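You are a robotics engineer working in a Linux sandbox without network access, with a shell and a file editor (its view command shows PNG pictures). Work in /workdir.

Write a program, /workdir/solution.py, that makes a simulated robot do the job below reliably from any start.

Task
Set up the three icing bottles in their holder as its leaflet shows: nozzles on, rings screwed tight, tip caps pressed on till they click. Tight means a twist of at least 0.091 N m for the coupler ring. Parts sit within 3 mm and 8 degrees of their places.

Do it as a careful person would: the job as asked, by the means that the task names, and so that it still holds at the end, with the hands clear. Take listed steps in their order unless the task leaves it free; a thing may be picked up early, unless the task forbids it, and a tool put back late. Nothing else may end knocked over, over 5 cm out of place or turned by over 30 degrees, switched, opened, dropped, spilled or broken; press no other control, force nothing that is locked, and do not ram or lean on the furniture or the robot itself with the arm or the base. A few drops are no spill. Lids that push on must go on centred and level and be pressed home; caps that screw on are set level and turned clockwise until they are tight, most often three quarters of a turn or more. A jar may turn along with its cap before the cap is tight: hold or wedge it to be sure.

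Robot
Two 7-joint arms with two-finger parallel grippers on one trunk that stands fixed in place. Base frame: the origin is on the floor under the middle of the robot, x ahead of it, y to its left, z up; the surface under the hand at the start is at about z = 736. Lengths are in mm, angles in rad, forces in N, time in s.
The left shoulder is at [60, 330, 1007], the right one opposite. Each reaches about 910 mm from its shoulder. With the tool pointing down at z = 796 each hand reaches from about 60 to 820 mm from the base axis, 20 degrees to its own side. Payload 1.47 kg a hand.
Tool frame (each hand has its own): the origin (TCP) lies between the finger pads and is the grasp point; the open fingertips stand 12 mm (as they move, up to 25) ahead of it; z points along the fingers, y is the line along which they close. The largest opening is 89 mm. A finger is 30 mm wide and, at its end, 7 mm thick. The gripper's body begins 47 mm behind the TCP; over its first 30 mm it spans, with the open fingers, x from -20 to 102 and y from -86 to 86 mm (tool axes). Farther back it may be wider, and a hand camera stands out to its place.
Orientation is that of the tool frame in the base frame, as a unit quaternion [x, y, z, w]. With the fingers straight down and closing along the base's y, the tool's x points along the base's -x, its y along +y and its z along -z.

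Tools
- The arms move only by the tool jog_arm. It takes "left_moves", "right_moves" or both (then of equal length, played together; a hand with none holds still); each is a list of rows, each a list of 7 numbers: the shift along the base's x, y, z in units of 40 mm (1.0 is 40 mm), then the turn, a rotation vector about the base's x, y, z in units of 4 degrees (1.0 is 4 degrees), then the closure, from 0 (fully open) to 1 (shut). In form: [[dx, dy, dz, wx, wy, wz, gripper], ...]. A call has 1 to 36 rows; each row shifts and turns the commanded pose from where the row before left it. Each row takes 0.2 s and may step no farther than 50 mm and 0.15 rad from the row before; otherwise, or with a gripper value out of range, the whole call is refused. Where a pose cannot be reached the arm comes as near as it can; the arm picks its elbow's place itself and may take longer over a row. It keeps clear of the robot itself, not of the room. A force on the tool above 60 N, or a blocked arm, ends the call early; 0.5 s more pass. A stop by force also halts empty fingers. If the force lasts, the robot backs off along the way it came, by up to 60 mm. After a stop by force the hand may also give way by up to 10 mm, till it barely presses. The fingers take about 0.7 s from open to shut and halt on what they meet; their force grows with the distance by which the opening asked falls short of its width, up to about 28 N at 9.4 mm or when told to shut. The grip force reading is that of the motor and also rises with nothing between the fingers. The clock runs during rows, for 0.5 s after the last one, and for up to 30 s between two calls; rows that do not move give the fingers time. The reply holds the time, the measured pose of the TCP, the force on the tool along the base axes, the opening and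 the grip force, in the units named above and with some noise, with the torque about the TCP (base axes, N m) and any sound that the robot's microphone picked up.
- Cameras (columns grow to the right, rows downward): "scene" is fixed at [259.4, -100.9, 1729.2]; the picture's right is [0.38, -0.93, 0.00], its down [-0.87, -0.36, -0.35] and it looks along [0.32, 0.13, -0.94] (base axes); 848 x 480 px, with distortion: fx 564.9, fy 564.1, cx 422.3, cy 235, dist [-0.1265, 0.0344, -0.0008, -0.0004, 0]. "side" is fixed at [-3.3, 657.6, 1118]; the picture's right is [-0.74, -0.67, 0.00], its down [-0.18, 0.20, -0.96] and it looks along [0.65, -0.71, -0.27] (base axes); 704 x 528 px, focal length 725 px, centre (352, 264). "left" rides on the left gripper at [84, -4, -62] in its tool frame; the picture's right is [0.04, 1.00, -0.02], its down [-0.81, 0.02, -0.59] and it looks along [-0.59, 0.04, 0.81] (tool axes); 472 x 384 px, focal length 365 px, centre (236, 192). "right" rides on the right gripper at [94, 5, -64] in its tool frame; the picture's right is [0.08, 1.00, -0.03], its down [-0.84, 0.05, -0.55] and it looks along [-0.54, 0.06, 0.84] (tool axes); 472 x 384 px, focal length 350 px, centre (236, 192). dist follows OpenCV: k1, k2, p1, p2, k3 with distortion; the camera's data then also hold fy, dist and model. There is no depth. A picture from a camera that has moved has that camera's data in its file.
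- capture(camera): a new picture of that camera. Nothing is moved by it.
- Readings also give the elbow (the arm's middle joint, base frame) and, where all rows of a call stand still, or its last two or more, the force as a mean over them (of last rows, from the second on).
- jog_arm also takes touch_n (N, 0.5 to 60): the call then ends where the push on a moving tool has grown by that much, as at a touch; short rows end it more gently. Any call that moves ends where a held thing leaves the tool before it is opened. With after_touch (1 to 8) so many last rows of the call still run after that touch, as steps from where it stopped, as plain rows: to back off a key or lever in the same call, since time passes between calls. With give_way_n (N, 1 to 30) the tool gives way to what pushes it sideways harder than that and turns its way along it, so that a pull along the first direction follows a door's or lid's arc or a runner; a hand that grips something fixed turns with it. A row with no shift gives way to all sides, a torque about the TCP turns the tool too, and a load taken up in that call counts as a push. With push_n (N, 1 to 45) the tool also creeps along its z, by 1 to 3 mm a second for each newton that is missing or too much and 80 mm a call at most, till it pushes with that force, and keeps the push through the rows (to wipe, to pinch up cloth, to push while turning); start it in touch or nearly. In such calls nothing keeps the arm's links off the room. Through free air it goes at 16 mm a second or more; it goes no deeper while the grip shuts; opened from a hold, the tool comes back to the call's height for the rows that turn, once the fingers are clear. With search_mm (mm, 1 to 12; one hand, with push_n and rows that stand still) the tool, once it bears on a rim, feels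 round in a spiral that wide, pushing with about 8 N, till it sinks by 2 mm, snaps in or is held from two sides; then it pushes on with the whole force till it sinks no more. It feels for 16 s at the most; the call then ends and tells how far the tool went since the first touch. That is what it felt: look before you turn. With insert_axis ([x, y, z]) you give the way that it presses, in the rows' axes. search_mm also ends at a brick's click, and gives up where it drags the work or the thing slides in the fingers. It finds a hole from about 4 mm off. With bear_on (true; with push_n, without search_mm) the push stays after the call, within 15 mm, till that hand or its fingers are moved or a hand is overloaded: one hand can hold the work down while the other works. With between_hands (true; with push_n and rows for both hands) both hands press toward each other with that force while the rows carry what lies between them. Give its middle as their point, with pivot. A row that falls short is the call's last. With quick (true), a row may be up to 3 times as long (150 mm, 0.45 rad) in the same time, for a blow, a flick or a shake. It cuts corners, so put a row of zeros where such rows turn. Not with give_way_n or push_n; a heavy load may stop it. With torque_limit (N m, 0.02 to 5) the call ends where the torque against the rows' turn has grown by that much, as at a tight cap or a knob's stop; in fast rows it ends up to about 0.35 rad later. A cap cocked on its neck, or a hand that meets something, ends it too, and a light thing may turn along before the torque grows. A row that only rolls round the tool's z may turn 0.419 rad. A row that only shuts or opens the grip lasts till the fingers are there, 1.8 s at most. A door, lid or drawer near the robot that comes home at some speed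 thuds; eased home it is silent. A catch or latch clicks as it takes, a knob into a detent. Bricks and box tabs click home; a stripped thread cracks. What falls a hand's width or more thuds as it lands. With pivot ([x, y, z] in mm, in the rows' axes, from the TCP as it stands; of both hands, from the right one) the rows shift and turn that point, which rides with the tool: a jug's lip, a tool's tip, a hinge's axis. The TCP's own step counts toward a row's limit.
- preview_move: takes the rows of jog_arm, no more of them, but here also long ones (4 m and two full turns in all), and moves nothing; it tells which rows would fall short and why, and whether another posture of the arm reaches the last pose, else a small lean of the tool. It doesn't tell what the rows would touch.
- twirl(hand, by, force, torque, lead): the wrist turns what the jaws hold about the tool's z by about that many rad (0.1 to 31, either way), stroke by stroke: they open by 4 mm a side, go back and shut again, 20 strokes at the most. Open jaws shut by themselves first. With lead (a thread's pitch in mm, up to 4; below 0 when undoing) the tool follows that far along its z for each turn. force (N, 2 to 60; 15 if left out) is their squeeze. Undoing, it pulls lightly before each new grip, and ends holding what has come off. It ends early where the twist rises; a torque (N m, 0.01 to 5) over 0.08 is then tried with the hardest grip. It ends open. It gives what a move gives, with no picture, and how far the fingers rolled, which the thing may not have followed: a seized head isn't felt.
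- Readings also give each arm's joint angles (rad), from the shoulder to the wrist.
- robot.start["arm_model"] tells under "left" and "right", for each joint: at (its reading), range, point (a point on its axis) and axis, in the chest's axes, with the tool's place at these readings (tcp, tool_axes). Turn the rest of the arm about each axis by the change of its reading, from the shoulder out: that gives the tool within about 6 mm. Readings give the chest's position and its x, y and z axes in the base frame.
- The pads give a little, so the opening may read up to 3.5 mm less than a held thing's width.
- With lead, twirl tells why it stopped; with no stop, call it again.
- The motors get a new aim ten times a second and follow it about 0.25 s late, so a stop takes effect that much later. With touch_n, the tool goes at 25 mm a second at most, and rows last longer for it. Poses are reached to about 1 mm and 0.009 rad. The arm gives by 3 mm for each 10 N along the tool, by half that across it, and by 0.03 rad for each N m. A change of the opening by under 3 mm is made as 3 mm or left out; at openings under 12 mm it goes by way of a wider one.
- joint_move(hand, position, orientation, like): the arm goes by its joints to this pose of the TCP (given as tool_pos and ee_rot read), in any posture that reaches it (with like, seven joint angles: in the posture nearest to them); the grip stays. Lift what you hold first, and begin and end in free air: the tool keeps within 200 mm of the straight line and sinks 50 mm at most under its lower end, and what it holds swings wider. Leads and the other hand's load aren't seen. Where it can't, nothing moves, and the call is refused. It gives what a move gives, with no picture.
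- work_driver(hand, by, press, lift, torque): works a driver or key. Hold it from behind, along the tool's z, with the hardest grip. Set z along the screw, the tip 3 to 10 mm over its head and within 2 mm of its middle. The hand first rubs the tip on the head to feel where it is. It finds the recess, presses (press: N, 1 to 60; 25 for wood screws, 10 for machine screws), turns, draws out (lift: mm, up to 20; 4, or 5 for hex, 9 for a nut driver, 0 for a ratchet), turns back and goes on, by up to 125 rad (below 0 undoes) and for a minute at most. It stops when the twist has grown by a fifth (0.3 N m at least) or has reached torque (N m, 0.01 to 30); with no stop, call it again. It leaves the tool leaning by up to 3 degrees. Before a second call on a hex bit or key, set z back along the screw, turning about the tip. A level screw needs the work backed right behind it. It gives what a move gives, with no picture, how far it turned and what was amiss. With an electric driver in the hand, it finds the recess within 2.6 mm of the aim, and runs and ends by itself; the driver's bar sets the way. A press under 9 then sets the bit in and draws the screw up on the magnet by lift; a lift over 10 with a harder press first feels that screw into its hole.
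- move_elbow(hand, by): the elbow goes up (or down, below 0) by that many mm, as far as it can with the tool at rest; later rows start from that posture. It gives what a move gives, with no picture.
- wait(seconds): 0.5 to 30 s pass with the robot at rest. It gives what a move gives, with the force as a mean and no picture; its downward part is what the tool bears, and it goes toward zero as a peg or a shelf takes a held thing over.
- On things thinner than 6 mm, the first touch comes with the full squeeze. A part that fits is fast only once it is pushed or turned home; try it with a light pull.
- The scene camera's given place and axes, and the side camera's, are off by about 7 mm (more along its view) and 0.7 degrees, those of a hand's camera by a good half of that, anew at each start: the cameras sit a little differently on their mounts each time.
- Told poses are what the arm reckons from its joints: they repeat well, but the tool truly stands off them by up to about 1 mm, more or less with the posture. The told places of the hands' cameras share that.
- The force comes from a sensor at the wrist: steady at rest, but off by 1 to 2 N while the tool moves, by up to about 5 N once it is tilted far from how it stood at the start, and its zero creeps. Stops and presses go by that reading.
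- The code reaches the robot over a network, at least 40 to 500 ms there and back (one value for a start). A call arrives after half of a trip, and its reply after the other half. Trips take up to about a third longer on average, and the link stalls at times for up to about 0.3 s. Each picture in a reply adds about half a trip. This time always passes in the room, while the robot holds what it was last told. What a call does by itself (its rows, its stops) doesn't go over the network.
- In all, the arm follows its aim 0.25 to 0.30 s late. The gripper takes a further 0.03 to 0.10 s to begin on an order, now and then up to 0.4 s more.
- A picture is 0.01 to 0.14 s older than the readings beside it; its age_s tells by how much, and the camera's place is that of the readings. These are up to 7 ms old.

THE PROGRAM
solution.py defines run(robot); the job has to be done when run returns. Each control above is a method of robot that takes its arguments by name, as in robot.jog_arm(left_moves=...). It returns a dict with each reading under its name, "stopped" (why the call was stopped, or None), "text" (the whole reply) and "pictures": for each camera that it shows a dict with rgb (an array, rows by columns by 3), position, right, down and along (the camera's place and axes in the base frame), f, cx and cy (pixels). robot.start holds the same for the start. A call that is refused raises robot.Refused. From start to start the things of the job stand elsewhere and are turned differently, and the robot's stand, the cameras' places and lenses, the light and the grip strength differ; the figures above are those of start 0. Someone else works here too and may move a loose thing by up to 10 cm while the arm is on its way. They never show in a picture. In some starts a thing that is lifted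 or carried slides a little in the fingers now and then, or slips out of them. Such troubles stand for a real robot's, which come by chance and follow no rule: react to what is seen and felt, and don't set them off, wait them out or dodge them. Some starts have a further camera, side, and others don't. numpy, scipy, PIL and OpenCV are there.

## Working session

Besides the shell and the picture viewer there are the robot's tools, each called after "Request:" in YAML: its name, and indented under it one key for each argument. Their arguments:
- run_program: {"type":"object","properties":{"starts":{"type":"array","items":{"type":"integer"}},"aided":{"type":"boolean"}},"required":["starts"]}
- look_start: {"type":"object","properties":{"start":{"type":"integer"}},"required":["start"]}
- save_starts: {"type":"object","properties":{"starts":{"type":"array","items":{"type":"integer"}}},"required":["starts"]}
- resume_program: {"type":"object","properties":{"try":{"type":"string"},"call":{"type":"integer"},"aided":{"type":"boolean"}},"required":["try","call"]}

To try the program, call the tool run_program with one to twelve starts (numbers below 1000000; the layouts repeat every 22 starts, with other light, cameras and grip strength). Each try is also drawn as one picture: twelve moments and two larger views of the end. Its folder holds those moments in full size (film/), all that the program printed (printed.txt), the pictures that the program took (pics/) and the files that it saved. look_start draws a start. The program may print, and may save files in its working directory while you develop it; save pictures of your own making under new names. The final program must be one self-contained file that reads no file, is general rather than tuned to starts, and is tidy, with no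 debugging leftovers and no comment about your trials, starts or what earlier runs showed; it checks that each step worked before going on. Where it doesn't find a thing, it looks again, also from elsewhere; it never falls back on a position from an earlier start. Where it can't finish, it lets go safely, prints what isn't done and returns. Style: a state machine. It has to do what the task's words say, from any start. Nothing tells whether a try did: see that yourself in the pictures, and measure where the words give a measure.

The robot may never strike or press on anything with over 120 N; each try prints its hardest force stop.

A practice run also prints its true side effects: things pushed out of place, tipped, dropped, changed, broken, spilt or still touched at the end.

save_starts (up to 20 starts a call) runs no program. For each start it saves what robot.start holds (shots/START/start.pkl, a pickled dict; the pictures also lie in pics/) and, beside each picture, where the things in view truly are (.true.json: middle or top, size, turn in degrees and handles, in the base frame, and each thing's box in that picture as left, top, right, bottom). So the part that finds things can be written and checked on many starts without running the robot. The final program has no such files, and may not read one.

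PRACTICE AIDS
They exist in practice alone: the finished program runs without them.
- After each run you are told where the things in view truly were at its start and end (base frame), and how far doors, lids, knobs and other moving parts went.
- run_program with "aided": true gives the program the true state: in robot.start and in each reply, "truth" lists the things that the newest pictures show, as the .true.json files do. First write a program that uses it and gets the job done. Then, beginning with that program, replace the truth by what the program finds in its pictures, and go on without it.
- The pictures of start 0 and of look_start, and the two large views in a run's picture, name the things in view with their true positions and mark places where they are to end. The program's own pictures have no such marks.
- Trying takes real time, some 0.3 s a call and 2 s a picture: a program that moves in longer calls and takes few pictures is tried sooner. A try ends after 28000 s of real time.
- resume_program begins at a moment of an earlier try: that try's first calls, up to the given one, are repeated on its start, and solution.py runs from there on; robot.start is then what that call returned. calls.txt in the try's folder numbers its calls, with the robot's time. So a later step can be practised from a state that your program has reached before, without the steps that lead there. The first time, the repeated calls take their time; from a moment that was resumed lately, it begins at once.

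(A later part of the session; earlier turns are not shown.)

```bash
cd /workdir/dev; cat src/25_kinds.py src/45_world.py src/40_finding.py
```

```text
# ---------------------------------------------------------------------------------------------
# The parts of the set. Lengths are those of a set of the usual size.
# ---------------------------------------------------------------------------------------------

@dataclass
class Shade:
    """A colour's usual tint against the table's, and how much it varies."""
    mean: tuple
    spread: tuple

    def misfit(self, tints):
        return (((tints - self.mean) / self.spread) ** 2).sum(-1)


TABLE_SHADE = Shade((-0.05, 0.01, 0.0), (0.35, 0.035, 0.04))
WOOD_SHADE = Shade((-0.15, 0.36, -0.27), (0.4, 0.085, 0.12))


@dataclass(eq=False)
class Kind:
    name: str
    solids: dict     # by colour
    shades: dict     # by colour
    tilts: tuple     # the tilts at which it can rest on a flat top
    width: float     # where it is gripped
    band: tuple      # the heights between which it may be gripped
    lowest: float    # how far down the fingers may reach when it is set in its place
    seat: float      # the height of its foot over the bottle's, when it is just set down
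    home: float      # the same, when it is fast
    depth: float     # how far it goes over or into what lies below
    square: bool = False
    flange: float = 0.0  # half the length over which a flange at its foot is wider than the grip


BOTTLE_KIND = Kind(
    "bottle", dict.fromkeys(("pink", "blue", "green"), BOTTLE),
    {"pink": Shade((-0.1, 0.45, 0.14), (0.3, 0.1, 0.1)), "blue": Shade((-0.05, 0.0, 0.16), (0.3, 0.07, 0.06)),
     "green": Shade((-0.15, -0.04, -0.22), (0.3, 0.07, 0.07))},
    tilts=(0, 90), width=42.6, band=(38, 62), lowest=32, seat=0, home=0, depth=27, square=True)
NOZZLE_KIND = Kind(
    "nozzle", NOZZLES,
    {"gold": Shade((-0.7, 0.45, -0.8), (0.3, 0.16, 0.25)), "black": Shade((-1.2, 0.16, -0.05), (0.25, 0.14, 0.1)),
     "silver": Shade((-0.36, 0.21, -0.11), (0.22, 0.11, 0.1))},
    tilts=(0, 102), width=17.6, band=(5, 12), lowest=-4, seat=95, home=95, depth=9, flange=7)
RING_KIND = Kind(
    "ring", {"white": RING}, {"white": Shade((0.05, 0.15, 0.03), (0.3, 0.055, 0.06))},
    tilts=(0, 90, 180), width=31.0, band=(3, 13), lowest=-4, seat=89.6, home=84, depth=38)
CAP_KIND = Kind(
    "cap", dict.fromkeys(("pink", "blue", "green"), CAP),
    {"pink": Shade((-0.42, 0.8, 0.35), (0.35, 0.16, 0.17)), "blue": Shade((-0.55, -0.22, 0.46), (0.35, 0.13, 0.11)),
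     "green": Shade((-0.67, -0.47, -0.5), (0.35, 0.16, 0.15))},
    tilts=(0, 90, 180), width=20.4, band=(3, 13), lowest=-9, seat=115, home=113.6, depth=13)

ODD_TILTS = (25, 45, 65, 120, 150, 180)  # for a part that leans on something or stands on its tip


@dataclass(eq=False)
class Part(Thing):
    kind: Kind = None
    colour: str = ""
    doubtful: bool = False  # whether it needs a closer look to tell how it lies

    def __str__(self):
        return f"{self.colour} {self.kind.name}"

    @property
    def tilt(self):
        return angle_between(self.axis, UP)

    def resting(self, place, attitude):
        """The part in this attitude, with its middle over the place and its lowest point at the place's height."""
        turned = self.at(attitude)
        return self.at(shift(*(place - np.append(turned.middle[:2], turned.corners[:, 2].min()))) @ attitude)


class World:
    """What is known of the table and of the things on it. A part whose place is unknown has no pose."""
    SURE = 0.5

    def __init__(self, holder, leaflet):
        self.holder, self.leaflet = holder, leaflet
        self.boards, self.parts = [], []
        self.chart = self.clutter = self.open_ground = None

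    @property
    def table(self):
        return self.holder.foot[2]

    @property
    def scale(self):
        return self.holder.size[0]

    def located(self, but=()):
        return [part for part in self.parts if part.pose is not None and part not in but]

    def things(self, but=()):
        return [thing for thing in [self.holder, self.leaflet] + self.boards if thing not in but] + self.located(but)

    def blockers(self, but):
        return [thing.swollen(1.5) for thing in self.things(but + self.boards)]

    def obstacles(self, but=()):
        """Points on all that a hand must keep clear of."""
        wall = apply(self.leaflet.pose, lattice([-700, 210, 0], [700, 210, 500], 40))
        return np.vstack([thing.surface for thing in self.things(but)] + [self.clutter, wall])

    def free_places(self, shoulder, but):
        """A few places on the bare table that are far from everything, some nearer to the shoulder and some farther."""
        chart = self.chart
        places = chart.points[chart.depth(chart.top) > 110][::7]
        rooms = cKDTree(self.obstacles(but)[:, :2]).query(places[:, :2])[0]
        scores = np.where(rooms > 50, np.minimum(rooms, 110), -99) - 0.05 * abs(places[:, 1] - 0.5 * shoulder[1])
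        reaches = norm((places - shoulder)[:, :2], axis=1)
        return [places[k] for reach in (430, 580) for k in peaks(places, scores - 0.3 * abs(reaches - reach), 70, 3, 0)]

    def is_open(self, points):
        """Which points lie over the table, away from its edges and from unknown things."""
        return self.open_ground[self.chart.cells(points)]

    def take_in(self, chart):
        self.chart = chart
        self.boards = chart.find_boards([self.holder, self.leaflet] + chart.view.screens)
        self.note_clutter()

    def note_clutter(self):
        """Takes everything large and unknown in the overview for a mound."""
        chart = self.chart
        known = chart.grown(chart.behind(self.things() + chart.view.screens), 8)
        unknown = chart.opened(chart.top & ~chart.opened(chart.bare, 8) & ~known, 28)
        heights = np.minimum(25 + 1.5 * chart.depth(unknown), 120)
        self.clutter = (chart.points + np.outer(heights, UP))[chart.grown(unknown, 12)][::5]
        before_wall = apply(inv(self.leaflet.pose), chart.points)[:, 1] < 150
        self.open_ground = (chart.depth(chart.top) > 40) & before_wall & ~chart.grown(unknown, 24)

    def move_holder(self, holder, stacked):
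        """Notes a new pose of the holder; the parts in it go along."""
        for part in stacked:
            part.pose = holder.pose @ inv(self.holder.pose) @ part.pose
        self.holder.pose = holder.pose

    def ground(self, points):
        """The height of the top on which a part at each point would rest."""
        heights = np.full(len(points), self.table)
        for thing in self.boards + [self.holder]:
            over = (abs(apply(inv(thing.frame), points)) < thing.solid.corners.max(0))[:, :2].all(1)
            heights[over] = thing.corners[:, 2].max()
        local = apply(inv(self.holder.frame), points)[:, None, :2]
        heights[(abs(local - SOCKETS[:, :2]) < 18).all(2).any(1)] = self.table + SOCKETS[0, 2] * self.scale
        return heights

    def likely_places(self, part, views, centre, radius):
        """Free places at which the pictures show something of the part's colour."""
        places = lattice(centre - [radius, radius, 0], centre + [radius, radius, 0], 5)
        places[:, 2] = self.ground(places)
        taken = np.vstack([apply(self.holder.frame, DOTS)] + [other.middle for other in self.located(but=[part])])
        places = places[norm(places[:, None, :2] - taken[:, :2], axis=2).min(1) > 16]
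        points = places + UP * 0.6 * part.solid.middle[2]
        scores = np.where(self.is_open(places), 1, 0.1)
        for view in views:
            likeness = view.share(part.kind.shades[part.colour]) * np.sqrt(view.roundness + 0.02 * part.kind.square)
            shown = view.shows(points, view.screens + self.blockers([part]), margin=8)
            scores *= (sample(likeness, view.project(points)) * shown) ** (1 / len(views))
        return places[peaks(places, scores, part.solid.radius, 5, max(0.002, 0.15 * scores.max()))]

    def examine(self, part, views, place, tilts):
        """The part in the pose near this place that best matches the pictures, with its support."""
        reach = 0.45 * part.solid.radius + 8
        shifts = lattice([-reach, -reach, 0], [reach, reach, 0], 2 if part.kind.square else 1.4)
        around = lathe([(part.solid.radius, 0)], 12) + place
        shifts = np.vstack([shifts + UP * (height - place[2]) for height in {place[2], *self.ground(around)}])
        others = self.blockers([part])
        results = []
        for tilt in tilts:
            guesses = []
            for yaw in range(0, 360 if tilt % 180 else 90 if part.kind.square else 1, 10):
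                guess = part.resting(place, turn(z=yaw) @ turn(y=tilt))
                scores = scan(guess, views, shifts)
                guesses += [(scores[k], guess.at(shift(*shifts[k]) @ guess.pose)) for k in peaks(shifts, scores, 3, 2, 0.2)]
            score, level = best_fit(guesses, views, freedom((3, 3, 3), (1, 1, 6)), 3, blockers=others)
            if score < 0.25:
                continue
            results.append((0, level))
            if tilt == 90:
                results.append((0, fit(level.turned(UP * 180), views, freedom((3, 3, 3), (1, 1, 6)), blockers=others)))
            if score < 0.8:
                leaning = [(0, level.turned(lean)) for lean in lathe([(14, 0)], 4)]
                results.append((0.07, best_fit(leaning, views, freedom((4, 4, 4), (12, 12, 12)), 4, (5, 4, 3, 2, 1.5), others)[1]))
        if not results:
            return 0, None
        ranked = sorted(((evidence(thing, views, others) - odds, thing) for odds, thing in results), key=lambda pair: -pair[0])
        merit, best = ranked[0]
        rival = max((other for other, thing in ranked if angle_between(thing.axis, best.axis) > 45), default=0)
        return support(best, views, others), replace(best, doubtful=best.tilt > 5 or rival > merit - 0.12)

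    def colour_misfits(self, part, views, others):
        """For each colour of the part's kind, how badly it agrees with the pictures."""
        points = apply(part.frame, part.solid.skins[0])
        tints = []
        for view in views:
            shown = points[view.shows(points, view.screens + others + [part])]
            if len(shown):
                tints.append(np.median(view.tints(0.85 * shown + 0.15 * shown.mean(0)), axis=0))
        return {colour: shade.misfit(np.mean(tints, axis=0)) if tints else np.inf for colour, shade in part.kind.shades.items()}

    def search(self, part, views, places, thorough):
        """Looks for the part at these places, and notes its pose if it is there.

        A thorough search also tries odd tilts, and rules out the colours of parts that are known to be elsewhere.
        """
        elsewhere = {other.colour for other in self.located(but=[part]) if thorough and other.kind is part.kind}
        colours, best = set(part.kind.shades) - elsewhere, self.SURE
        for place in places:
            score, found = self.examine(part, views, place, part.kind.tilts + ODD_TILTS * thorough)
            if score > best and all(view.shows(found.corners, view.screens).mean() > 0.8 for view in views):
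                others = self.located(but=[part])
                misfits = self.colour_misfits(found, views, others)
                free = all(distance(found.middle, other.middle) > 0.45 * other.kind.width + 6 for other in others)
                if free and misfits[part.colour] <= min([14] + [misfits[colour] for colour in colours]):
                    best, part.pose, part.doubtful = score, found.pose, found.doubtful or score < 0.58
            if best > 0.7:
                break
        return best > self.SURE


# ---------------------------------------------------------------------------------------------
# Finding things
# ---------------------------------------------------------------------------------------------

USUAL_TABLE = 736.0


def peaks(points, scores, apart, count, least):
    """The numbers of the best points that lie apart from each other."""
    scores, chosen = scores.copy(), []
    while len(chosen) < count and scores.max(initial=least) > least:
        chosen.append(scores.argmax())
        scores[norm(points[:, :2] - points[chosen[-1], :2], axis=1) < apart] = least
    return chosen


class TableMap:
    """The scene camera's picture, redrawn on a grid that lies on the table."""
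    CELL = 4
    LOW, HIGH = (160, -860), (1080, 860)

    def __init__(self, view, height):
        self.view, self.height = view, height
        self.shape = tuple(np.subtract(self.HIGH, self.LOW) // self.CELL + 1)
        self.points = lattice(self.LOW + (height,), self.HIGH + (height,), self.CELL)
        seen = view.shows(self.points)
        view.camera.table = np.median(tint(view.colours(self.points[seen & (abs(self.points[:, 0] - 600) < 250)])), axis=0)
        tints = cv2.GaussianBlur(view.tints(self.points).reshape(*self.shape, 3), (0, 0), 0.7).reshape(-1, 3)
        self.redness = tints[:, 1]
        self.bare = seen & (norm(tints[:, 1:] - [-0.02, 0], axis=1) < 0.11)
        hull = cv2.convexHull(cv2.findNonZero(self.grid(self.regions(self.opened(self.bare, 12))[0])))
        self.top = seen & (cv2.fillConvexPoly(np.zeros(self.shape, np.uint8), hull, 1).ravel() > 0)
        self.wood = self.top & (WOOD_SHADE.misfit(tints) < 9) & ~self.bare

    def grid(self, mask):
        return mask.reshape(self.shape).astype(np.uint8)

    def depth(self, mask):
        """How far inside the mask each point lies."""
        return cv2.distanceTransform(self.grid(mask), cv2.DIST_L2, 5).ravel().astype(float) * self.CELL

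    def grown(self, mask, by):
        return self.depth(~mask) <= by

    def opened(self, mask, radius):
        return self.grown(self.depth(mask) > radius, radius)

    def regions(self, mask, area=0):
        """The connected regions of at least this area, the largest first."""
        _, labels, stats, _ = cv2.connectedComponentsWithStats(self.grid(mask))
        areas = stats[1:, cv2.CC_STAT_AREA] * self.CELL ** 2
        return [labels.ravel() == k + 1 for k in np.argsort(-areas) if areas[k] >= area]

    def behind(self, things):
        return np.any([thing.hides(self.points, self.view.eye) for thing in things], axis=0)

    def cells(self, points):
        """The numbers of the grid points at which the picture shows these points."""
        eye = self.view.eye
        on_table = eye + (points - eye) * (self.height - eye[2]) / (points[..., 2:] - eye[2])
        index = np.round((on_table[..., :2] - self.LOW) / self.CELL).astype(int)
        return np.ravel_multi_index((index[..., 0], index[..., 1]), self.shape, mode="clip")

    def find_holder(self, before=None):
        """Looks for the holder anywhere, or near where it stood before."""
        centres = self.points[(self.depth(~self.opened(self.bare, 12)) > 22) & self.grown(self.wood, 45 if before else 30)]
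        yaws, sizes = range(0, 360, 4), (0.94, 1.01)
        if before:
            centres = centres[norm(centres - before.foot, axis=1) < 180]
            yaws, sizes = bearing(before.pose[:, 0]) + np.arange(-88, 89, 2), before.size[:1]
        tiles = np.floor(centres[:, :2] / 150) @ [100, 1]
        found = []
        for tile in np.unique(tiles):
            places = self.view.onto(self.view.project(centres[tiles == tile]), self.height + DOTS[0, 2]) - UP * DOTS[0, 2]
            for yaw, size in itertools.product(yaws, sizes):
                guess = Thing(HOLDER, shift(*places.mean(0)) @ turn(z=yaw), np.full(3, size))
                scores = scan(guess, [self.view], places - guess.foot)
                found.append((scores.max(), guess.at(shift(*places[scores.argmax()]) @ turn(z=yaw))))
        return best_fit(found, [self.view], freedom((9, 9, 0), (0, 0, 4), growth=[[0.04] * 3]), count=10)

    def find_leaflet(self):
        """Looks for a sheet whose lower edge and sides are less green than the bare table next to them."""
        def step(inside, outside):
            inside, outside = self.cells(inside), self.cells(outside)
            return np.clip((self.redness[inside] - self.redness[outside]) / 0.06, 0, 1) * (self.redness[outside] < 0.08)

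        rim = self.points[self.top & (step(self.points + [8, 0, 0], self.points - [8, 0, 0]) == 1)]
        edges = [(lattice([-200, 0, 0], [200, 0, 0], 20), [0, -13, 0])]
        edges += [(lattice([210 * side, 10, 0], [210 * side, 40, 0], 10), [9 * side, 0, 0]) for side in (-1, 1)]
        found = []
        for yaw in range(-130, -49, 2):
            sheet = turn(z=yaw) @ SHEET
            scores = np.prod([step(*(rim[:, None] + apply(sheet, strip) for strip in (edge - out, edge + out))).mean(1) + 0.2
                              for edge, out in edges], axis=0)
            found += [(scores[k], Thing(PAPER, shift(*rim[k]) @ turn(z=yaw))) for k in peaks(rim, scores, 50, 1, 0)]
        return best_fit(found, [self.view], freedom((9, 9, 0), (0, 0, 3)), count=3, reaches=(9, 6, 4, 2))

    def find_boards(self, known):
        boards = []
        for region in self.regions(self.opened(self.wood & ~self.grown(self.behind(known), 6), 6), 12000):
            guesses = []
            for yaw in range(0, 90, 2):
                low, high = np.percentile(apply(turn(z=-yaw), self.points[region]), (2, 98), axis=0)
                size = np.append((high - low)[:2] / 190, 1)
                guesses.append((-size.prod(), Thing(BOARD, turn(z=yaw) @ shift(*(low + high) / 2), size)))
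            score, board = best_fit(guesses, [self.view], BOARD_WAYS, 4, (7, 5, 3, 2), known)
            if score > 0.35:
                boards.append(board)
        return boards


BOARD_WAYS = freedom((6, 6, 0), (0, 0, 3), growth=[[0.04, 0, 0], [0, 0.04, 0]])
BLUR = freedom(growth=[[0.02, 0.02, 0], [0, 0, 0.01]])  # a thing may look a little larger or smaller than it is


def best_fit(guesses, views, ways, count, reaches=(4, 3, 2, 1.5), blockers=(), hidden=0.5):
    """Fits the best of the (score, thing) guesses. Gives the support of the best result, and that result."""
    fitted = [fit(thing, views, ways, reaches, blockers) for _, thing in sorted(guesses, key=lambda pair: -pair[0])[:count]]
    results = [(support(thing, views, blockers, hidden), thing) for thing in fitted]
    return max(results, key=lambda pair: pair[0], default=(0, None))


def track(thing, views, ways, blockers=(), reach=10):
    """Finds a thing that stands about as expected, but may have been shifted sideways."""
    shifts, reaches = lattice([-reach, -reach, 0], [reach, reach, 0], 1), (7, 5, 3, 2, 1.5)
    scores = scan(thing, views, shifts)
    guesses = [(scores[k], thing.at(shift(*shifts[k]) @ thing.pose)) for k in peaks(shifts, scores, 2.5, 2, 0)]
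    stayed = best_fit([(0, thing)], views, np.vstack([0.3 * ways, BLUR]), 1, reaches, blockers, hidden=0.15)
    shifted = best_fit(guesses, views, np.vstack([ways, BLUR]), 2, reaches, blockers, hidden=0.15)
    found = shifted[1] if shifted[0] > 1.15 * stayed[0] else stayed[1]
    return support(found, views, blockers, hidden=0.02), thing.at(found.pose)


def find_load(load, before, view):
    """Finds a held part again by the edges that it showed before. Gives their match, and its pose in tool axes."""
    part, to_tool = load.at(before.tool @ load.pose), inv(before.tool)
    surface = np.vstack([part.surface[before.shows(part.surface, [part])], before.lines(part)[0]])
    edges = np.argwhere(before.edges[:, BORDER:-BORDER, BORDER:-BORDER] > 235)
    rays = unit(before.rays(edges[:, :0:-1]))
    nearest = surface[cKDTree(unit(surface - before.eye)).query(rays)[1]]
    points = before.eye + rays * norm(nearest - before.eye, axis=1, keepdims=True)
    own = part.swollen(1).hides(points + 150 * rays, before.eye)
    own &= before.shows(points + 150 * rays, [finger.swollen(0.7) for finger in before.screens[:2]])
    if own.sum() < 15:
        return 0, load
    some = np.flatnonzero(own)[::own.sum() // 150 + 1]
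    shifts, down = lattice([-15, 0, -15], [15, 0, 21], 0.75), -view.tool[2, :3]
    lengths = norm(shifts - 0.7 * np.outer(np.maximum(shifts @ down, 0), down), axis=1)  # sliding down counts least
    options = []
    for angle in range(-36, 37, 2):
        turned = moved(np.eye(4), np.array([0, 0, 0, 0, angle, 0]), np.array([0, 0, 18]))
        pixels = view.project(apply(view.tool, apply(turned @ to_tool, points[some]) + shifts[:, None]))
        columns, rows = np.clip(np.round(pixels).astype(int) + BORDER, 0, np.subtract(view.edges.shape[:0:-1], 1)).T
        odds = 0.012 * lengths + 0.004 * abs(angle)
        scores = view.edges[edges[some, :1], rows, columns].mean(0) / 255 - odds - 0.07 * (odds > 0)
        options.append((scores.max(), shift(*shifts[scores.argmax()]) @ turned))
    score, slide = max(options, key=lambda option: option[0])
    ways = freedom((0.6, 0.4, 0), (0.7, 1.5, 0.7), view.tool[:3, :3])
    found = fit(load.at(view.tool @ slide @ load.pose), [view], np.vstack([ways, BLUR]), (6, 4, 3, 2))
    return score, load.at(inv(view.tool) @ found.pose)
```

```bash
cd /workdir/dev; cat e6.py; cat lg.sh seg.sh; cat ../runs/017_start12/printed.txt | head -20; cat debug.py
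```

```text
import numpy as np
def run(robot):
    def show(tag, r):
        c = robot.capture(camera='right')
        print(tag, r['right_tool_pos'], r['right_contact_force'], r['right_moment'][2], (r['stopped'] or '')[:30], [(t['name'][:7], t['centre'], t['tilt']) for t in c['truth'] if abs(t['centre'][0] - 640) < 6 and abs(t['centre'][1] - 19) < 6 and t['centre'][2] > 830])
    jog = lambda rows, **k: robot.jog_arm(right_moves=rows, **k)
    show('start', jog([[0] * 6 + [1]]))
    for k in range(3):
        show('twist', jog([[0, 0, -0.5 / 40, 0, 0, s * 1.5, 1] for s in (1, 1, 1, -1, -1, -1)] + [[0] * 6 + [1]], touch_n=6))
    show('open', jog([[0] * 6 + [0.54]]))
#!/bin/bash
# lg.sh RUN [before] [after] [max]: lines around setbacks
grep -m ${4:-4} -B ${2:-5} -A ${3:-5} '>>> [a-z]' /workdir/runs/$1/log.txt | sed -E 's/ +/ /g; s/\[ /[/g' | cut -c1-170
#!/bin/bash
# seg.sh RUN lo hi: log lines between call numbers
awk -F'[#\\]]' -v a=$2 -v b=$3 '$2>=a && $2<=b' /workdir/runs/$1/log.txt | sed -E 's/ +/ /g; s/\[ /[/g' | cut -c1-170
put_on: stopped in row 1 (left hand): the held thing left the tool; the commanded pose is now the measured one
put_on: the white ring did not go into its seat (+7 mm)
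put_on: the white ring did not go into its seat (+7 mm)
put_on: the white ring did not go into its seat (+8 mm)
put_on: the green cap did not go into its seat (-13 mm)
put_on: the green cap did not go into its seat (-12 mm)
study: the green cap is not where it seemed to be
study: the green cap is not where it seemed to be
study: the green cap is not where it seemed to be
study: the green cap is not where it seemed to be
study: the green cap is not where it seemed to be
study: the green cap is not where it seemed to be
study: the green cap is not where it seemed to be
study: the green cap is not where it seemed to be
study: the green cap is not where it seemed to be
study: the green cap is not where it seemed to be
study: the green cap is not where it seemed to be
study: the green cap is not where it seemed to be
study: the green cap is not where it seemed to be
study: the green cap is not where it seemed to be


# ======================= development only =======================
import pickle as _pickle, time as _time, traceback as _traceback, functools as _functools
np.set_printoptions(precision=1, suppress=True, linewidth=200)
_NAME = {'star': 'gold', 'writing': 'silver', 'leaf': 'black', 'coupler': 'white'}


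class _Recorder:
    def __init__(self, robot, save=True):
        self.robot, self.Refused, self.start = robot, robot.Refused, robot.start
        self.file = open('replies.pkl', 'wb') if save else None
        self.text = open('log.txt', 'w') if save else None
        self.count, self.now, self.truth, self.last = 0, 0.0, [], robot.start
        self.note('start', {}, robot.start)

    def note(self, name, arguments, reply):
        if isinstance(reply, dict):
            self.now = reply.get('time_s', self.now)
            if 'time_s' in reply:
                self.last = reply
            if reply.get('pictures') and 'truth' in reply:
                self.truth = reply['truth']
            if self.file:
                reply = dict(reply)
                reply['pictures'] = {c: dict(p, rgb=cv2.imencode('.png', p['rgb'], [cv2.IMWRITE_PNG_COMPRESSION, 1])[1]) for c, p in reply.get('pictures', {}).items()}
        if self.file:
            _pickle.dump((name, arguments, reply), self.file)
            self.file.flush()

    def __getattr__(self, name):
        def call(**arguments):
            try:
                reply = getattr(self.robot, name)(**arguments)
            except self.Refused as refusal:
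                self.note(name, arguments, str(refusal))
                raise
            self.count += 1
            self.note(name, arguments, reply)
            extra = [l for l in reply['text'].splitlines() if name != 'capture' and not l.startswith(('time_s', 'left', 'right', 'chest'))]
            extra = [l[:150] for l in extra if 'as much as was asked' not in l and 'stops so far' not in l and 'by the amount asked' not in l]
            if extra:
                _log('  !', name, *extra)
            return reply
        return call


_R, CALLS = None, []


def _log(*words):
    _print(f'[{_R.now:.0f} #{_R.count}]', *words, flush=True, file=_R.text)


_print = print


def print(*words):
    _log('>>>', *words)
    if _R.text:
        _print(*words)


def _error(thing):
    if thing is None or not _R.truth:
        return ''
    if isinstance(thing, Part):
        c = [t for t in _R.truth if t['name'].endswith(thing.kind.name) and _NAME.get(t['name'].split()[0], t['name'].split()[0]) == thing.colour]
    elif thing.solid is not HOLDER:
        thing = replace(thing, solid=BOTTLE)
        c = [t for t in _R.truth if t['name'].endswith('icing bottle')]
    else:
        c = [t for t in _R.truth if t['name'] == 'bottle holder']
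    if not c:
        return 'no truth'
    t = min(c, key=lambda t: distance(t['centre'], thing.middle))
    return f"err {thing.middle - t['centre']} tilt {angle_between(thing.axis, UP):.0f}/{t['tilt']}"


def _trim():
    for call in CALLS[-40:-6]:
        for x in call[2]:
            for v in x if isinstance(x, list) else [x]:
                if isinstance(v, View) and call[0] < _R.count - 4:
                    for key in ('edges', 'slopes', 'contrast', 'background', 'roundness'):
                        v.__dict__.pop(key, None)


def _hook():
    g = globals()

    def state(name):
        old = getattr(Job, name)

        @_functools.wraps(old)
        def new(self):
            t = _time.process_time()
            g['_JOB'] = self
            if name not in ('choose',):
                p = self.plan
                _log(name.upper(), *([p.part, p.hand.side, f'lean {p.lean} cost {p.cost:.0f} socket {self.socket.number}', 'stopover' * (p.stopover is not None)] if name == 'take' else []))
            try:
                return old(self)
            finally:
                if _time.process_time() - t > 6:
                    _log(f'  {name} cpu {_time.process_time() - t:.0f}')
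                if name == 'calibrate':
                    _log('  holder', _error(self.world.holder), self.world.scale.round(3))
        setattr(Job, name, new)
    for name in STATES:
        state(name)

    def wrapped(owner, name, say):
        old = getattr(owner, name) if owner else g[name]

        @_functools.wraps(old)
        def new(*a, **k):
            r = old(*a, **k)
            words = say(r, *a, **k)
            _trim()
            CALLS.append((_R.count, name, [replace(x) if isinstance(x, Thing) else list(x) if isinstance(x, list) else x for x in a], k, r, _R.truth)) if not _R.text else None
            if words:
                _log('  ' + words)
            return r
        setattr(owner, name, new) if owner else g.__setitem__(name, new)
    wrapped(None, 'track', lambda r, thing, *a, **k: r[1] is not None and f"track {thing if isinstance(thing, Part) else 'base'} {r[0]:.2f} by {difference(thing.pose, r[1].pose)} {_error(r[1])}")
    wrapped(None, 'find_load', lambda r, load, before, view: f"load {r[0]:.2f} by {difference(load.pose, r[1].pose)} {_error(r[1].at(view.tool @ r[1].pose))} open {view.opening}")
    wrapped(World, 'search', lambda r, w, part, views, *a: r and f"found {part} {support(part, views, w.blockers([part])):.2f} {_error(part)} {'doubtful' * bool(part.doubtful)}")
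    wrapped(Hand, 'bear_down', lambda r, h, f, a: f"press {f:.0f} {a} {h.tool[:3, 3]} F {h.reading[h.side + '_contact_force']}")
    wrapped(Job, 'stereo', lambda r, j, t, *a: f'stereo {t}')
    wrapped(Hand, 'feel', lambda r, h, goal, force, *a, **k: r and f"touch {force} left {difference(h.tool, goal)[:3]} F {np.array(h.reading[h.side + '_contact_force'])}")
    wrapped(Hand, 'jog', lambda r, h, steps, *a, **k: 'torque_limit' in k and f"turn {np.sum(steps, 0)[5]:.0f} lim {k['torque_limit']} stop {bool(r)} z {h.tool[2, 3]} M {h.reading[h.side + '_moment']} F {h.reading[h.side + '_contact_force']} open {h.opening}")


STATES = [n for n in 'overview calibrate read search choose take put_aside put_on check screw click recover finish inspect relocate study nudge'.split() if hasattr(Job, n)]
_hook()


def run(robot, save=True):
    global _R
    _R = _Recorder(robot, save)
    try:
        Job(_R).run()
    except Exception:
        if not save:
            raise
        print(_traceback.format_exc())
    _log('END cpu', round(_time.process_time()))
```

```bash
cd /workdir/dev; cat src/60_planner.py
```

```text
# ---------------------------------------------------------------------------------------------
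# Planning
# ---------------------------------------------------------------------------------------------

LEANS = [0] + [side * lean for lean in (12, 24, 35, 45, 55, 65, 78, 90, 95, 100, 108, 115, 122, 130) for side in (1, -1)]
STANDING, LYING, INVERTED = (0, -14, -26, -32), (90, 100, 112), (180,)  # the tilts at which a part may be put down
PLAY = 10          # by how much the open fingers are wider than a part
FINGER_DEPTH = 62  # how far behind the fingertips a part may reach
OFF_RING = shift(z=-50)


class Space:
    """The room that one hand has, with its fingers at some opening and perhaps with a load in tool axes."""

    def __init__(self, hand, world, opening, load=None, but=()):
        self.hand, self.chain, self.table = hand, hand.chain, world.table
        self.points = np.vstack([world.obstacles(but), hand.partner])
        self.boxes, self.nimble = hand.boxes(opening), 2
        if load is not None:
            self.boxes, self.nimble = np.insert(self.boxes, 0, [load.corners.min(0), load.corners.max(0)], axis=0), 3
        corners = np.array([cuboid(*box) for box in self.boxes])
        self.corners = np.hstack([corners, corners * [1, -1, 1]])

    def room(self, tool):
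        """How far the fingers with their load stay from all that they don't pass over, and how far the rest stays."""
        lowest = (self.corners @ tool[2, :3]).min(1) + tool[2, 3]
        points = self.points[(self.points[:, 2] > lowest.min() - 30) & (norm(self.points - tool[:3, 3], axis=1) < 340)]
        local = apply(inv(tool), points)[:, None]
        local[..., 1] = abs(local[..., 1])
        gaps = np.maximum(self.boxes[:, 0] - local, local - self.boxes[:, 1]).max(2)
        beside = points[:, 2] > lowest[:self.nimble].min() - 0.5
        return (gaps[beside, :self.nimble].min(initial=99),
                gaps[:, self.nimble:].min(initial=lowest[self.nimble:].min() - self.table))

    def arm_room(self, joints):
        """How far the forearm and wrist stay from everything."""
        elbow, wrist = self.chain.forward(joints[None])[2][0, [3, 5]]
        return norm(self.points[::5, None] - np.linspace(elbow, wrist, 5), axis=2).min(initial=wrist[2] - self.table) - 65

    def crowding(self, tools, joints):
        """The cost of passing through these poses."""
        finger_room, hand_room = np.min([self.room(tool) for tool in tools], axis=0)
        too_close = apply(tools[0], self.corners)[..., 0].min() < self.chain.shoulder[0] + 70
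        if finger_room < -1 or hand_room < 6 or too_close or self.arm_room(joints) < 10:
            return np.inf
        mishaps = sum(near(tools[0], mishap, 50, 30) for mishap in self.hand.mishaps)
        return 3 * max(5 - finger_room, 0) ** 2 + 0.1 * max(22 - hand_room, 0) ** 2 + 12 * mishaps

    def postures(self, paths):
        """For each path of poses: the posture at its first pose, and the worst strain along it."""
        paths = np.array(paths)
        states = [self.chain.solve(paths[:, 0])]
        for k in range(1, paths.shape[1]):
            states.append(self.chain.follow(states[-1][0], paths[:, k], 6))
        return states[0][0], np.max([self.chain.strain(*state) for state in states], axis=0)

    def best(self, paths, extra=0.0, bound=np.inf):
        """The cost and number of the cheapest path, or the bound and None."""
        joints, costs = self.postures(paths)
        costs, chosen = costs + extra, None
        for k in np.argsort(costs):
            if costs[k] >= bound:
                break
            cost = costs[k] + self.crowding(paths[k], joints[k])
            if cost < bound:
                bound, chosen = cost, k
        return bound, chosen

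    def straight(self, start, joints, goal):
        """The posture at the end of a straight move, or None if the way is not free."""
        change = difference(start, goal)
        count = int(max(norm(change[:3]) / 20, norm(change[3:]) / 8)) + 1
        for k in range(1, count + 1):
            tool = moved(start, change * k / count, start[:3, 3])
            posture, miss = self.chain.follow(joints[None], tool[None], 5)
            if self.chain.strain(posture, miss)[0] == np.inf or min(self.room(tool)) < 3:
                return None
            joints = posture[0]
        return joints

    def way_up(self, start, joints, height):
        """A pose at this height over the table that a straight move reaches, and its posture."""
        rise = self.table + height - start[2, 3]
        if rise < 5:
            return start, joints
        for pull in (0, 60, 130):
            goal = shift(*unit((self.chain.shoulder - start[:3, 3])[:2]) * pull, rise) @ start
            posture = self.straight(start, joints, goal)
            if posture is not None:
                return goal, posture
        return start, joints

    def sweep(self, first, last):
        """The postures by which the joints can go from the first to the last, or None if the way is not free."""
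        postures = np.linspace(first, last, 2 * int(abs(last - first).max() / 0.15) + 9)
        tools = self.chain.forward(postures)[0]
        margins = np.minimum(*(norm(tools[:, :3, 3] - tools[end, :3, 3], axis=1) for end in (0, -1))).clip(0, 75) / 3
        for tool, joints, margin in zip(tools[1:], postures[1:], margins[1:]):
            if min(*self.room(shift(z=-margin) @ tool), self.arm_room(joints)) < margin / 2:
                return None
        bulge = distance(tools[len(tools) // 2, :3, 3], tools[[0, -1], :3, 3].mean(0))
        sag = tools[[0, -1], 2, 3].min() - tools[:, 2, 3].min()
        return np.linspace(first, last, 2 + int(max(bulge / 140, sag / 30) ** 0.5))[1:]

    def travel(self, goal):
        """Takes the hand to the goal, over whatever is in the way."""
        hand = self.hand
        hand.aim = goal
        if near(hand.tool, goal, 100, 30) and self.straight(hand.tool, hand.joints, goal) is not None:
            return hand.move(goal)
        posture = self.chain.solve(goal[None])[0][0]
        for height in (160, 210, 260, 320, 390):
            top, first = self.way_up(hand.tool, hand.joints, height)
            legs = self.sweep(first, self.way_up(goal, posture, height)[1])
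            if legs is not None:
                if top[2, 3] > hand.tool[2, 3]:
                    hand.move(top)
                for joints in legs:
                    hand.swing(joints)
                return hand.move(goal)
        raise Setback(f"the {hand.side} hand has no free way")


def within_pad(points):
    """How far within a finger's pad the points lie. They are given in tool axes, from the fingertip."""
    return np.min([15 - abs(points[..., 0]), -points[..., 2], 34 + points[..., 2]], axis=0)


def grasp(part, lean, aside=0.0):
    """The tool's pose in the part's frame for a grip across its y, or None if the fingers can't get at it."""
    kind, scale, tool = part.kind, part.size[0], pointing(0, lean)
    low, high = np.multiply(kind.band, scale)
    tips = lattice([-20, 0, low - 14], [20, 0, high + 12], 0.8)
    corners = tips[:, None] + apply(tool, rectangle(14.5, (kind.width + PLAY) / 2 + 7))
    over_ground = apply(part.pose, corners)[..., 2].min(1) - part.corners[:, 2].min()
    depths = tips @ tool[:3, 2] - (part.solid.corners @ tool[:3, 2]).min() * scale
    line = (np.outer(np.linspace(low, high, 6), UP) - tips[:, None]) @ tool[:3, :3]
    inside = within_pad(line).clip(-1, 4.5).mean(1)
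    usable = (corners[..., 2].min(1) >= kind.lowest * scale) & (over_ground > 2.3) & (depths < FINGER_DEPTH) & (inside > 1.5)
    if kind.flange:
        flange = lattice([-kind.flange, 0, 1.1], [kind.flange, 0, 1.1], 2) * scale
        usable &= within_pad((flange - tips[:, None]) @ tool[:3, :3]).max(1) < -2.2
    if not usable.any():
        return None
    scores = inside - 0.08 * abs(line[..., 0].mean(1) - aside) + 0.02 * line[..., 2].mean(1) + 2 * np.minimum(over_ground, 3.5)
    return shift(*tips[usable][scores[usable].argmax()]) @ tool @ shift(z=-fingertip(kind.width * scale))


def approach(part, tool):
    """The poses from which the hand looks at a part, looks again, grips it and to which it lifts it."""
    ahead = apply(inv(tool), part.corners)[:, 2].min()
    return [tool @ shift(z=min(ahead - 65, -70)), tool @ shift(z=-18), tool, shift(z=45) @ tool]


def delivery(load, goal):
    """The poses from which the hand looks at a load's goal, looks again, and in which it sets the load there."""
    tool = goal @ inv(load.pose)
    above = shift(z=load.kind.depth * load.size[0] + 9) @ tool
    high = shift(z=40 * load.kind.square) @ above @ shift(z=-40 - angle_between(tool[:3, 2], -UP) / 2)
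    return [high, above, tool]


def spins(part, pose):
    """The poses in which a part looks the same as in this one. The first has its y level."""
    level = bearing(pose[2, :3])
    angles = range(0, 360, 90) if part.kind.square else level + np.arange(0, 360, 12)
    return [pose @ turn(z=angle) for angle in angles]


@dataclass
class Plan:
    cost: float
    hand: Hand
    part: Part
    lean: float
    hold: np.ndarray             # the part's pose in tool axes
    stopover: np.ndarray = None  # where it is to be put down, if it can't go to its place in one grip
    view: View = None            # the last picture of it in the fingers
    setbacks: int = 0

    @property
    def load(self):
        return self.part.at(self.hold)

    @property
    def opening(self):
        return self.part.kind.width * self.part.size[0] + PLAY + 3 * (self.part.kind is NOZZLE_KIND)

    @property
    def tips(self):
        """The corners of the fingertips in the part's frame."""
        return apply(inv(self.hold), [[side, 0, fingertip(self.opening)] for side in (-15, 15)])

    @property
    def leaves_foot_free(self):
        return self.tips[:, 2].min() > self.part.kind.lowest * self.part.size[0] - 4

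    @property
    def urgency(self):
        """Easy plans go first, since they make room for the others. But a hand that leans needs free neighbours."""
        return abs(self.lean) - self.cost


class Planner:
    """Chooses the hand and the grip that bring a part to its place."""

    def __init__(self, hands, world):
        self.hands, self.world = hands, world

    def pick(self, hand, part, lean, bound=np.inf):
        """The cheapest way for the hand to take up the part with this lean against its axis."""
        plan, pose = Plan(bound, hand, part, lean, np.eye(4)), part.pose
        tools, extra = [], []
        for aside in (0, -8, 8) if lean == 0 and not part.kind.square else (0,):
            for spun in spins(part, pose):
                steep = (spun @ pointing(0, lean))[2, 2] < -0.4
                grip = grasp(part.at(spun), lean, aside) if steep and abs(spun[2, 1]) < 0.15 + 0.3 * abs(spun[2, 2]) else None
                if grip is not None:
                    tools.append(spun @ grip)
                    extra.append(2 * abs(aside) + 0.3 * angle_between(tools[-1][:3, 2], -UP) + 30 * abs(spun[2, 1]))
        if not tools:
            return None
        across = 0.1 * max(-pose[1, 3] * np.sign(hand.chain.shoulder[1]), 0)
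        paths = [approach(part, tool) for tool in tools]
        cost, chosen = Space(hand, self.world, plan.opening, but=[part]).best(paths, np.add(extra, across), bound)
        return None if chosen is None else replace(plan, cost=cost, hold=inv(tools[chosen]) @ pose)

    def place(self, plan, goals, but=(), bound=np.inf):
        """The cost of setting the load down at the best of the goals, and that goal."""
        space = Space(plan.hand, self.world, plan.opening, but=[plan.part, *but])
        cost, chosen = space.best([delivery(plan.load, goal) for goal in goals], 0.3 * abs(plan.lean), bound)
        return cost, None if chosen is None else goals[chosen]

    def direct(self, part, goal, but, flattest):
        """A plan to bring the part to the goal in one grip that leans no more than this."""
        best, bound = None, np.inf
        for lean, hand in itertools.product(LEANS, sorted(self.hands, key=lambda hand: -hand.chain.shoulder[1] * part.foot[1])):
            if abs(lean) > flattest or 0.3 * abs(lean) >= bound:
                break
            plan = self.pick(hand, part, lean, bound - 0.3 * abs(lean))
            if plan:
                cost, reached = self.place(plan, spins(part, goal), but, bound - plan.cost)
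                if reached is not None:
                    best, bound = replace(plan, cost=plan.cost + cost), plan.cost + cost
        return best

    def stopovers(self, part, hand, tilt):
        """Poses on free parts of the table. Unless it is to stand, the part's top points towards the shoulder."""
        poses = []
        for place in self.world.free_places(hand.chain.shoulder, but=[part]):
            inward = bearing(hand.chain.shoulder - place)
            poses += [part.resting(place, turn(z=inward + yaw) @ turn(y=tilt) @ turn(z=spin)).pose
                      for yaw in range(-60, 61, 20) for spin in (0, 180)]
        return poses

    def indirect(self, part):
        """A plan to put the part down where it is easier to take: standing if that can be, else lying."""
        picks = [self.pick(hand, part, lean) for hand in self.hands for lean in LEANS]
        return self.set_aside(list(filter(None, picks)), [STANDING, LYING])

    def set_aside(self, plans, attitudes):
        """The best of the plans, continued by putting the part on the table in the first of the attitudes that can be had."""
        for tilts in attitudes:
            continued = [self.put_down(plan, tilt) for plan in plans for tilt in tilts]
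            if any(continued):
                return min(filter(None, continued), key=lambda plan: plan.cost)
        return None

    def put_down(self, plan, tilt):
        """The plan, continued by putting the part on the table at this tilt."""
        gripped = turn(z=-bearing(plan.hold[1, :3]) + 90)
        goals = [pose @ gripped for pose in self.stopovers(plan.part, plan.hand, tilt)]
        goals = [goal for goal in goals if (goal @ inv(plan.hold))[2, 2] < -0.15]
        drop = max([0] + [self.world.table - apply(goal, plan.tips)[:, 2].min() for goal in goals])
        slant = abs(wrap(tilt, 90))
        if not goals or drop > 7 or (slant > 10 and plan.part.kind.square):
            return None
        lean = angle_between((goals[0] @ inv(plan.hold))[:3, 2], -UP)
        cost, goal = self.place(replace(plan, lean=lean), [shift(z=drop) @ goal for goal in goals])
        return None if goal is None else replace(plan, cost=plan.cost + cost + 5 * drop + 0.6 * slant, stopover=goal)

    def strokes(self, ring, but):
        """The hand, first pose and angle of the longest clockwise stroke that can be made on a ring."""
        best = (0, None, None, 0)
        for lean, hand in itertools.product((0, 12, 22, 32, 42), self.hands):
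            space = Space(hand, self.world, ring.kind.width * ring.size[0] + PLAY, but=but)
            tool = pointing(0, lean)
            height = max(2 - lean / 4.5, -6) + (tool[:3, :3] @ [15, 0, -24])[2]
            azimuths = bearing(ring.foot - hand.chain.shoulder) + np.arange(160, -161, -10)
            tools = [shift(*ring.foot) @ shift(z=height) @ turn(z=azimuth) @ tool for azimuth in azimuths]
            paths = [[tool, shift(z=-5) @ tool, tool @ OFF_RING] for tool in tools]
            joints, strain = space.postures(paths)
            run = 0
            for k, path in enumerate(paths):
                run = run + 1 if strain[k] < np.inf and space.crowding(path[:2], joints[k]) < 30 else 0
                worth = min(10 * (run - 1), 320) * (1 - lean / 70) - 0.01 * distance(ring.foot, hand.chain.shoulder)
                if run > 3 and worth > best[0]:
                    best = worth, hand, tools[k - run + 1], 10 * (run - 1)
            if best[3] >= 200 and hand is self.hands[-1]:
                break
        return best[1:]

    def poke(self, part):
        """The hand and the path by which its shut fingertips come to stand on the part's top."""
        top = shift(*part.foot[:2], part.corners[:, 2].max())
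        angles = np.array(list(itertools.product(range(0, 360, 15), (0, 15, 30, 45))))
        tools = [top @ pointing(azimuth, lean) @ shift(15 * (lean > 0), 0, -fingertip(0)) for azimuth, lean in angles]
        return self.touch(part, [[shift(z=25) @ tool @ shift(z=-30), tool] for tool in tools], angles[:, 1])

    def shove(self, part):
        """The hand and the path by which its shut fingertips go down beside a part and push it to where it has more room."""
        ground, space = part.corners[:, 2].min(), Space(self.hands[0], self.world, 0)
        walls = cKDTree(space.points[space.points[:, 2] > ground + 3, :2])
        paths, extra = [], []
        for way in unit(lathe([(1, 0)], 24)):
            rooms = walls.query(part.middle[:2] + np.outer(range(0, 51, 10), way[:2]))[0]
            if rooms.min() < min(rooms[0] - 3, part.solid.radius) or not self.world.is_open(part.middle + 70 * way):
                continue
            for azimuth, lean, height in itertools.product(range(0, 360, 90), (0, 20, 40), (4, 12)):
                tool = pointing(bearing(way) + azimuth, lean)
                tips = np.vstack([finger.corners for finger in fingers(FINGER, tool, 0)])
                lowest = tips[tips[:, 2] < tips[:, 2].min() + 0.1].mean(0)
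                back = ((part.corners - part.middle) @ way).min() - ((tips - lowest) @ way).max() - 4
                tool = shift(*np.append(part.middle[:2], ground + height) + back * way - lowest) @ tool
                if space.room(tool)[1] > 3:
                    paths.append([tool @ shift(z=-50), tool, shift(*25 * way) @ tool, shift(*50 * way) @ tool])
                    extra.append(0.3 * lean + height + max(90 - rooms[-1], 0))
        return self.touch(part, paths, extra)

    def touch(self, part, paths, extra):
        """The hand and the best of these paths for its shut fingers."""
        options = [(*Space(hand, self.world, 0, but=[part]).best(paths, extra), hand) for hand in self.hands if paths]
        _, chosen, hand = min(options, key=lambda option: option[0], default=(0, None, None))
        if chosen is None:
            raise Setback(f"no hand can get at the {part}")
        return hand, paths[chosen]

    def viewpoint(self, hand, target, direction, spin, ranges, height):
        """The cost and pose in which the hand, at least so high, looks at the target about along the direction."""
        outward = unit((target - hand.chain.shoulder) * [1, 1, 0])
        space, tools, extra = Space(hand, self.world, WIDEST), [], []
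        for lean, roll, length in itertools.product(range(0, 41, 8), range(-165, 181, 15), ranges):
            along = apply(turn(*np.cross(outward, UP) * lean), direction)
            upright = pointing(bearing(outward) + roll) @ hand.lens
            camera = turn(*swing(upright[:3, 2], along)) @ upright
            camera[:3, 3] = target - along * length
            tool = camera @ inv(hand.lens)
            if apply(tool, space.corners)[..., 2].min() > space.table + height:
                tools.append(tool)
                extra.append(lean + 0.2 * abs(roll - spin) + 0.3 * (length - ranges[0]))
        cost, chosen = space.best([[tool, shift(20, 0, -15) @ tool] for tool in tools], extra) if tools else (np.inf, None)
        return cost, None if chosen is None else tools[chosen]
```

```bash
cd /workdir; ls runs | tail -4; cat runs/018*/printed.txt | cut -c1-260; tail -12 runs/018*/calls.txt | cut -c1-120; cat dev/src/10_geometry.py | grep -n "^def \|\"\"\"" | head -50
```

```text
017_start20
017_start33
017_start7
018_start12
start [637.3, 19.0, 870.7] [0.0, 0.4, 0.8] -0.02  [('writing', [639.0, 19.0, 858.0], 0), ('coupler', [638.0, 19.0, 850.0], 0)]
twist [636.7, 18.7, 868.0] [0.2, 0.6, 0.4] -0.01  [('writing', [637.0, 19.0, 859.0], 2), ('coupler', [637.0, 19.0, 847.0], 0)]
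twist [637.1, 18.4, 863.9] [0.7, -0.3, 0.2] 0.0  [('writing', [638.0, 18.0, 859.0], 1), ('coupler', [638.0, 18.0, 843.0], 1)]
twist [637.1, 20.0, 863.4] [0.2, 1.1, 3.7] 0.0  [('writing', [639.0, 20.0, 858.0], 0), ('coupler', [638.0, 20.0, 843.0], 0)]
open [636.7, 19.0, 861.7] [0.0, 0.8, 0.9] -0.01  [('writing', [639.0, 21.0, 858.0], 0), ('coupler', [638.0, 20.0, 843.0], 0)]
352 689.1 s jog_arm
353 690.8 s jog_arm
354 691.8 s jog_arm
355 692.2 s capture
356 694.7 s jog_arm
357 695.0 s capture
358 697.5 s jog_arm
359 697.9 s capture
360 700.3 s jog_arm
361 700.6 s capture
362 702.1 s jog_arm
363 702.4 s capture
8:def unit(vector):
13:def shift(x=0.0, y=0.0, z=0.0):
19:def turn(x=0.0, y=0.0, z=0.0):
20:    """The turn by a rotation vector, given in degrees."""
26:def moved(pose, step, pivot):
27:    """The pose after a turn by step[3:] about the pivot and a shift by step[:3]."""
31:def apply(pose, points):
35:def bearing(vector):
39:def wrap(angle, period=360.0):
43:def angle_between(a, b):
47:def swing(a, b):
48:    """The shortest rotation vector that takes direction a to direction b."""
55:def difference(a, b):
56:    """The shift and the rotation vector, in base axes, that lead from pose a to pose b."""
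61:def distance(a, b):
65:def pointing(azimuth, lean=0.0):
66:    """A tool with its camera towards the azimuth and its fingers leaning that way from straight down."""
70:def near(a, b, length, angle):
71:    """Whether two poses lie within this length and angle of each other."""
76:def lattice(low, high, spacing):
77:    """Points that fill a box, its faces included."""
82:def lathe(profile, sides=24):
83:    """The corners of a round body with the given (radius, height) profile."""
89:def cuboid(low, high):
93:def rounded_cuboid(half_width, height, radius):
99:def rectangle(half_x, half_y):
```

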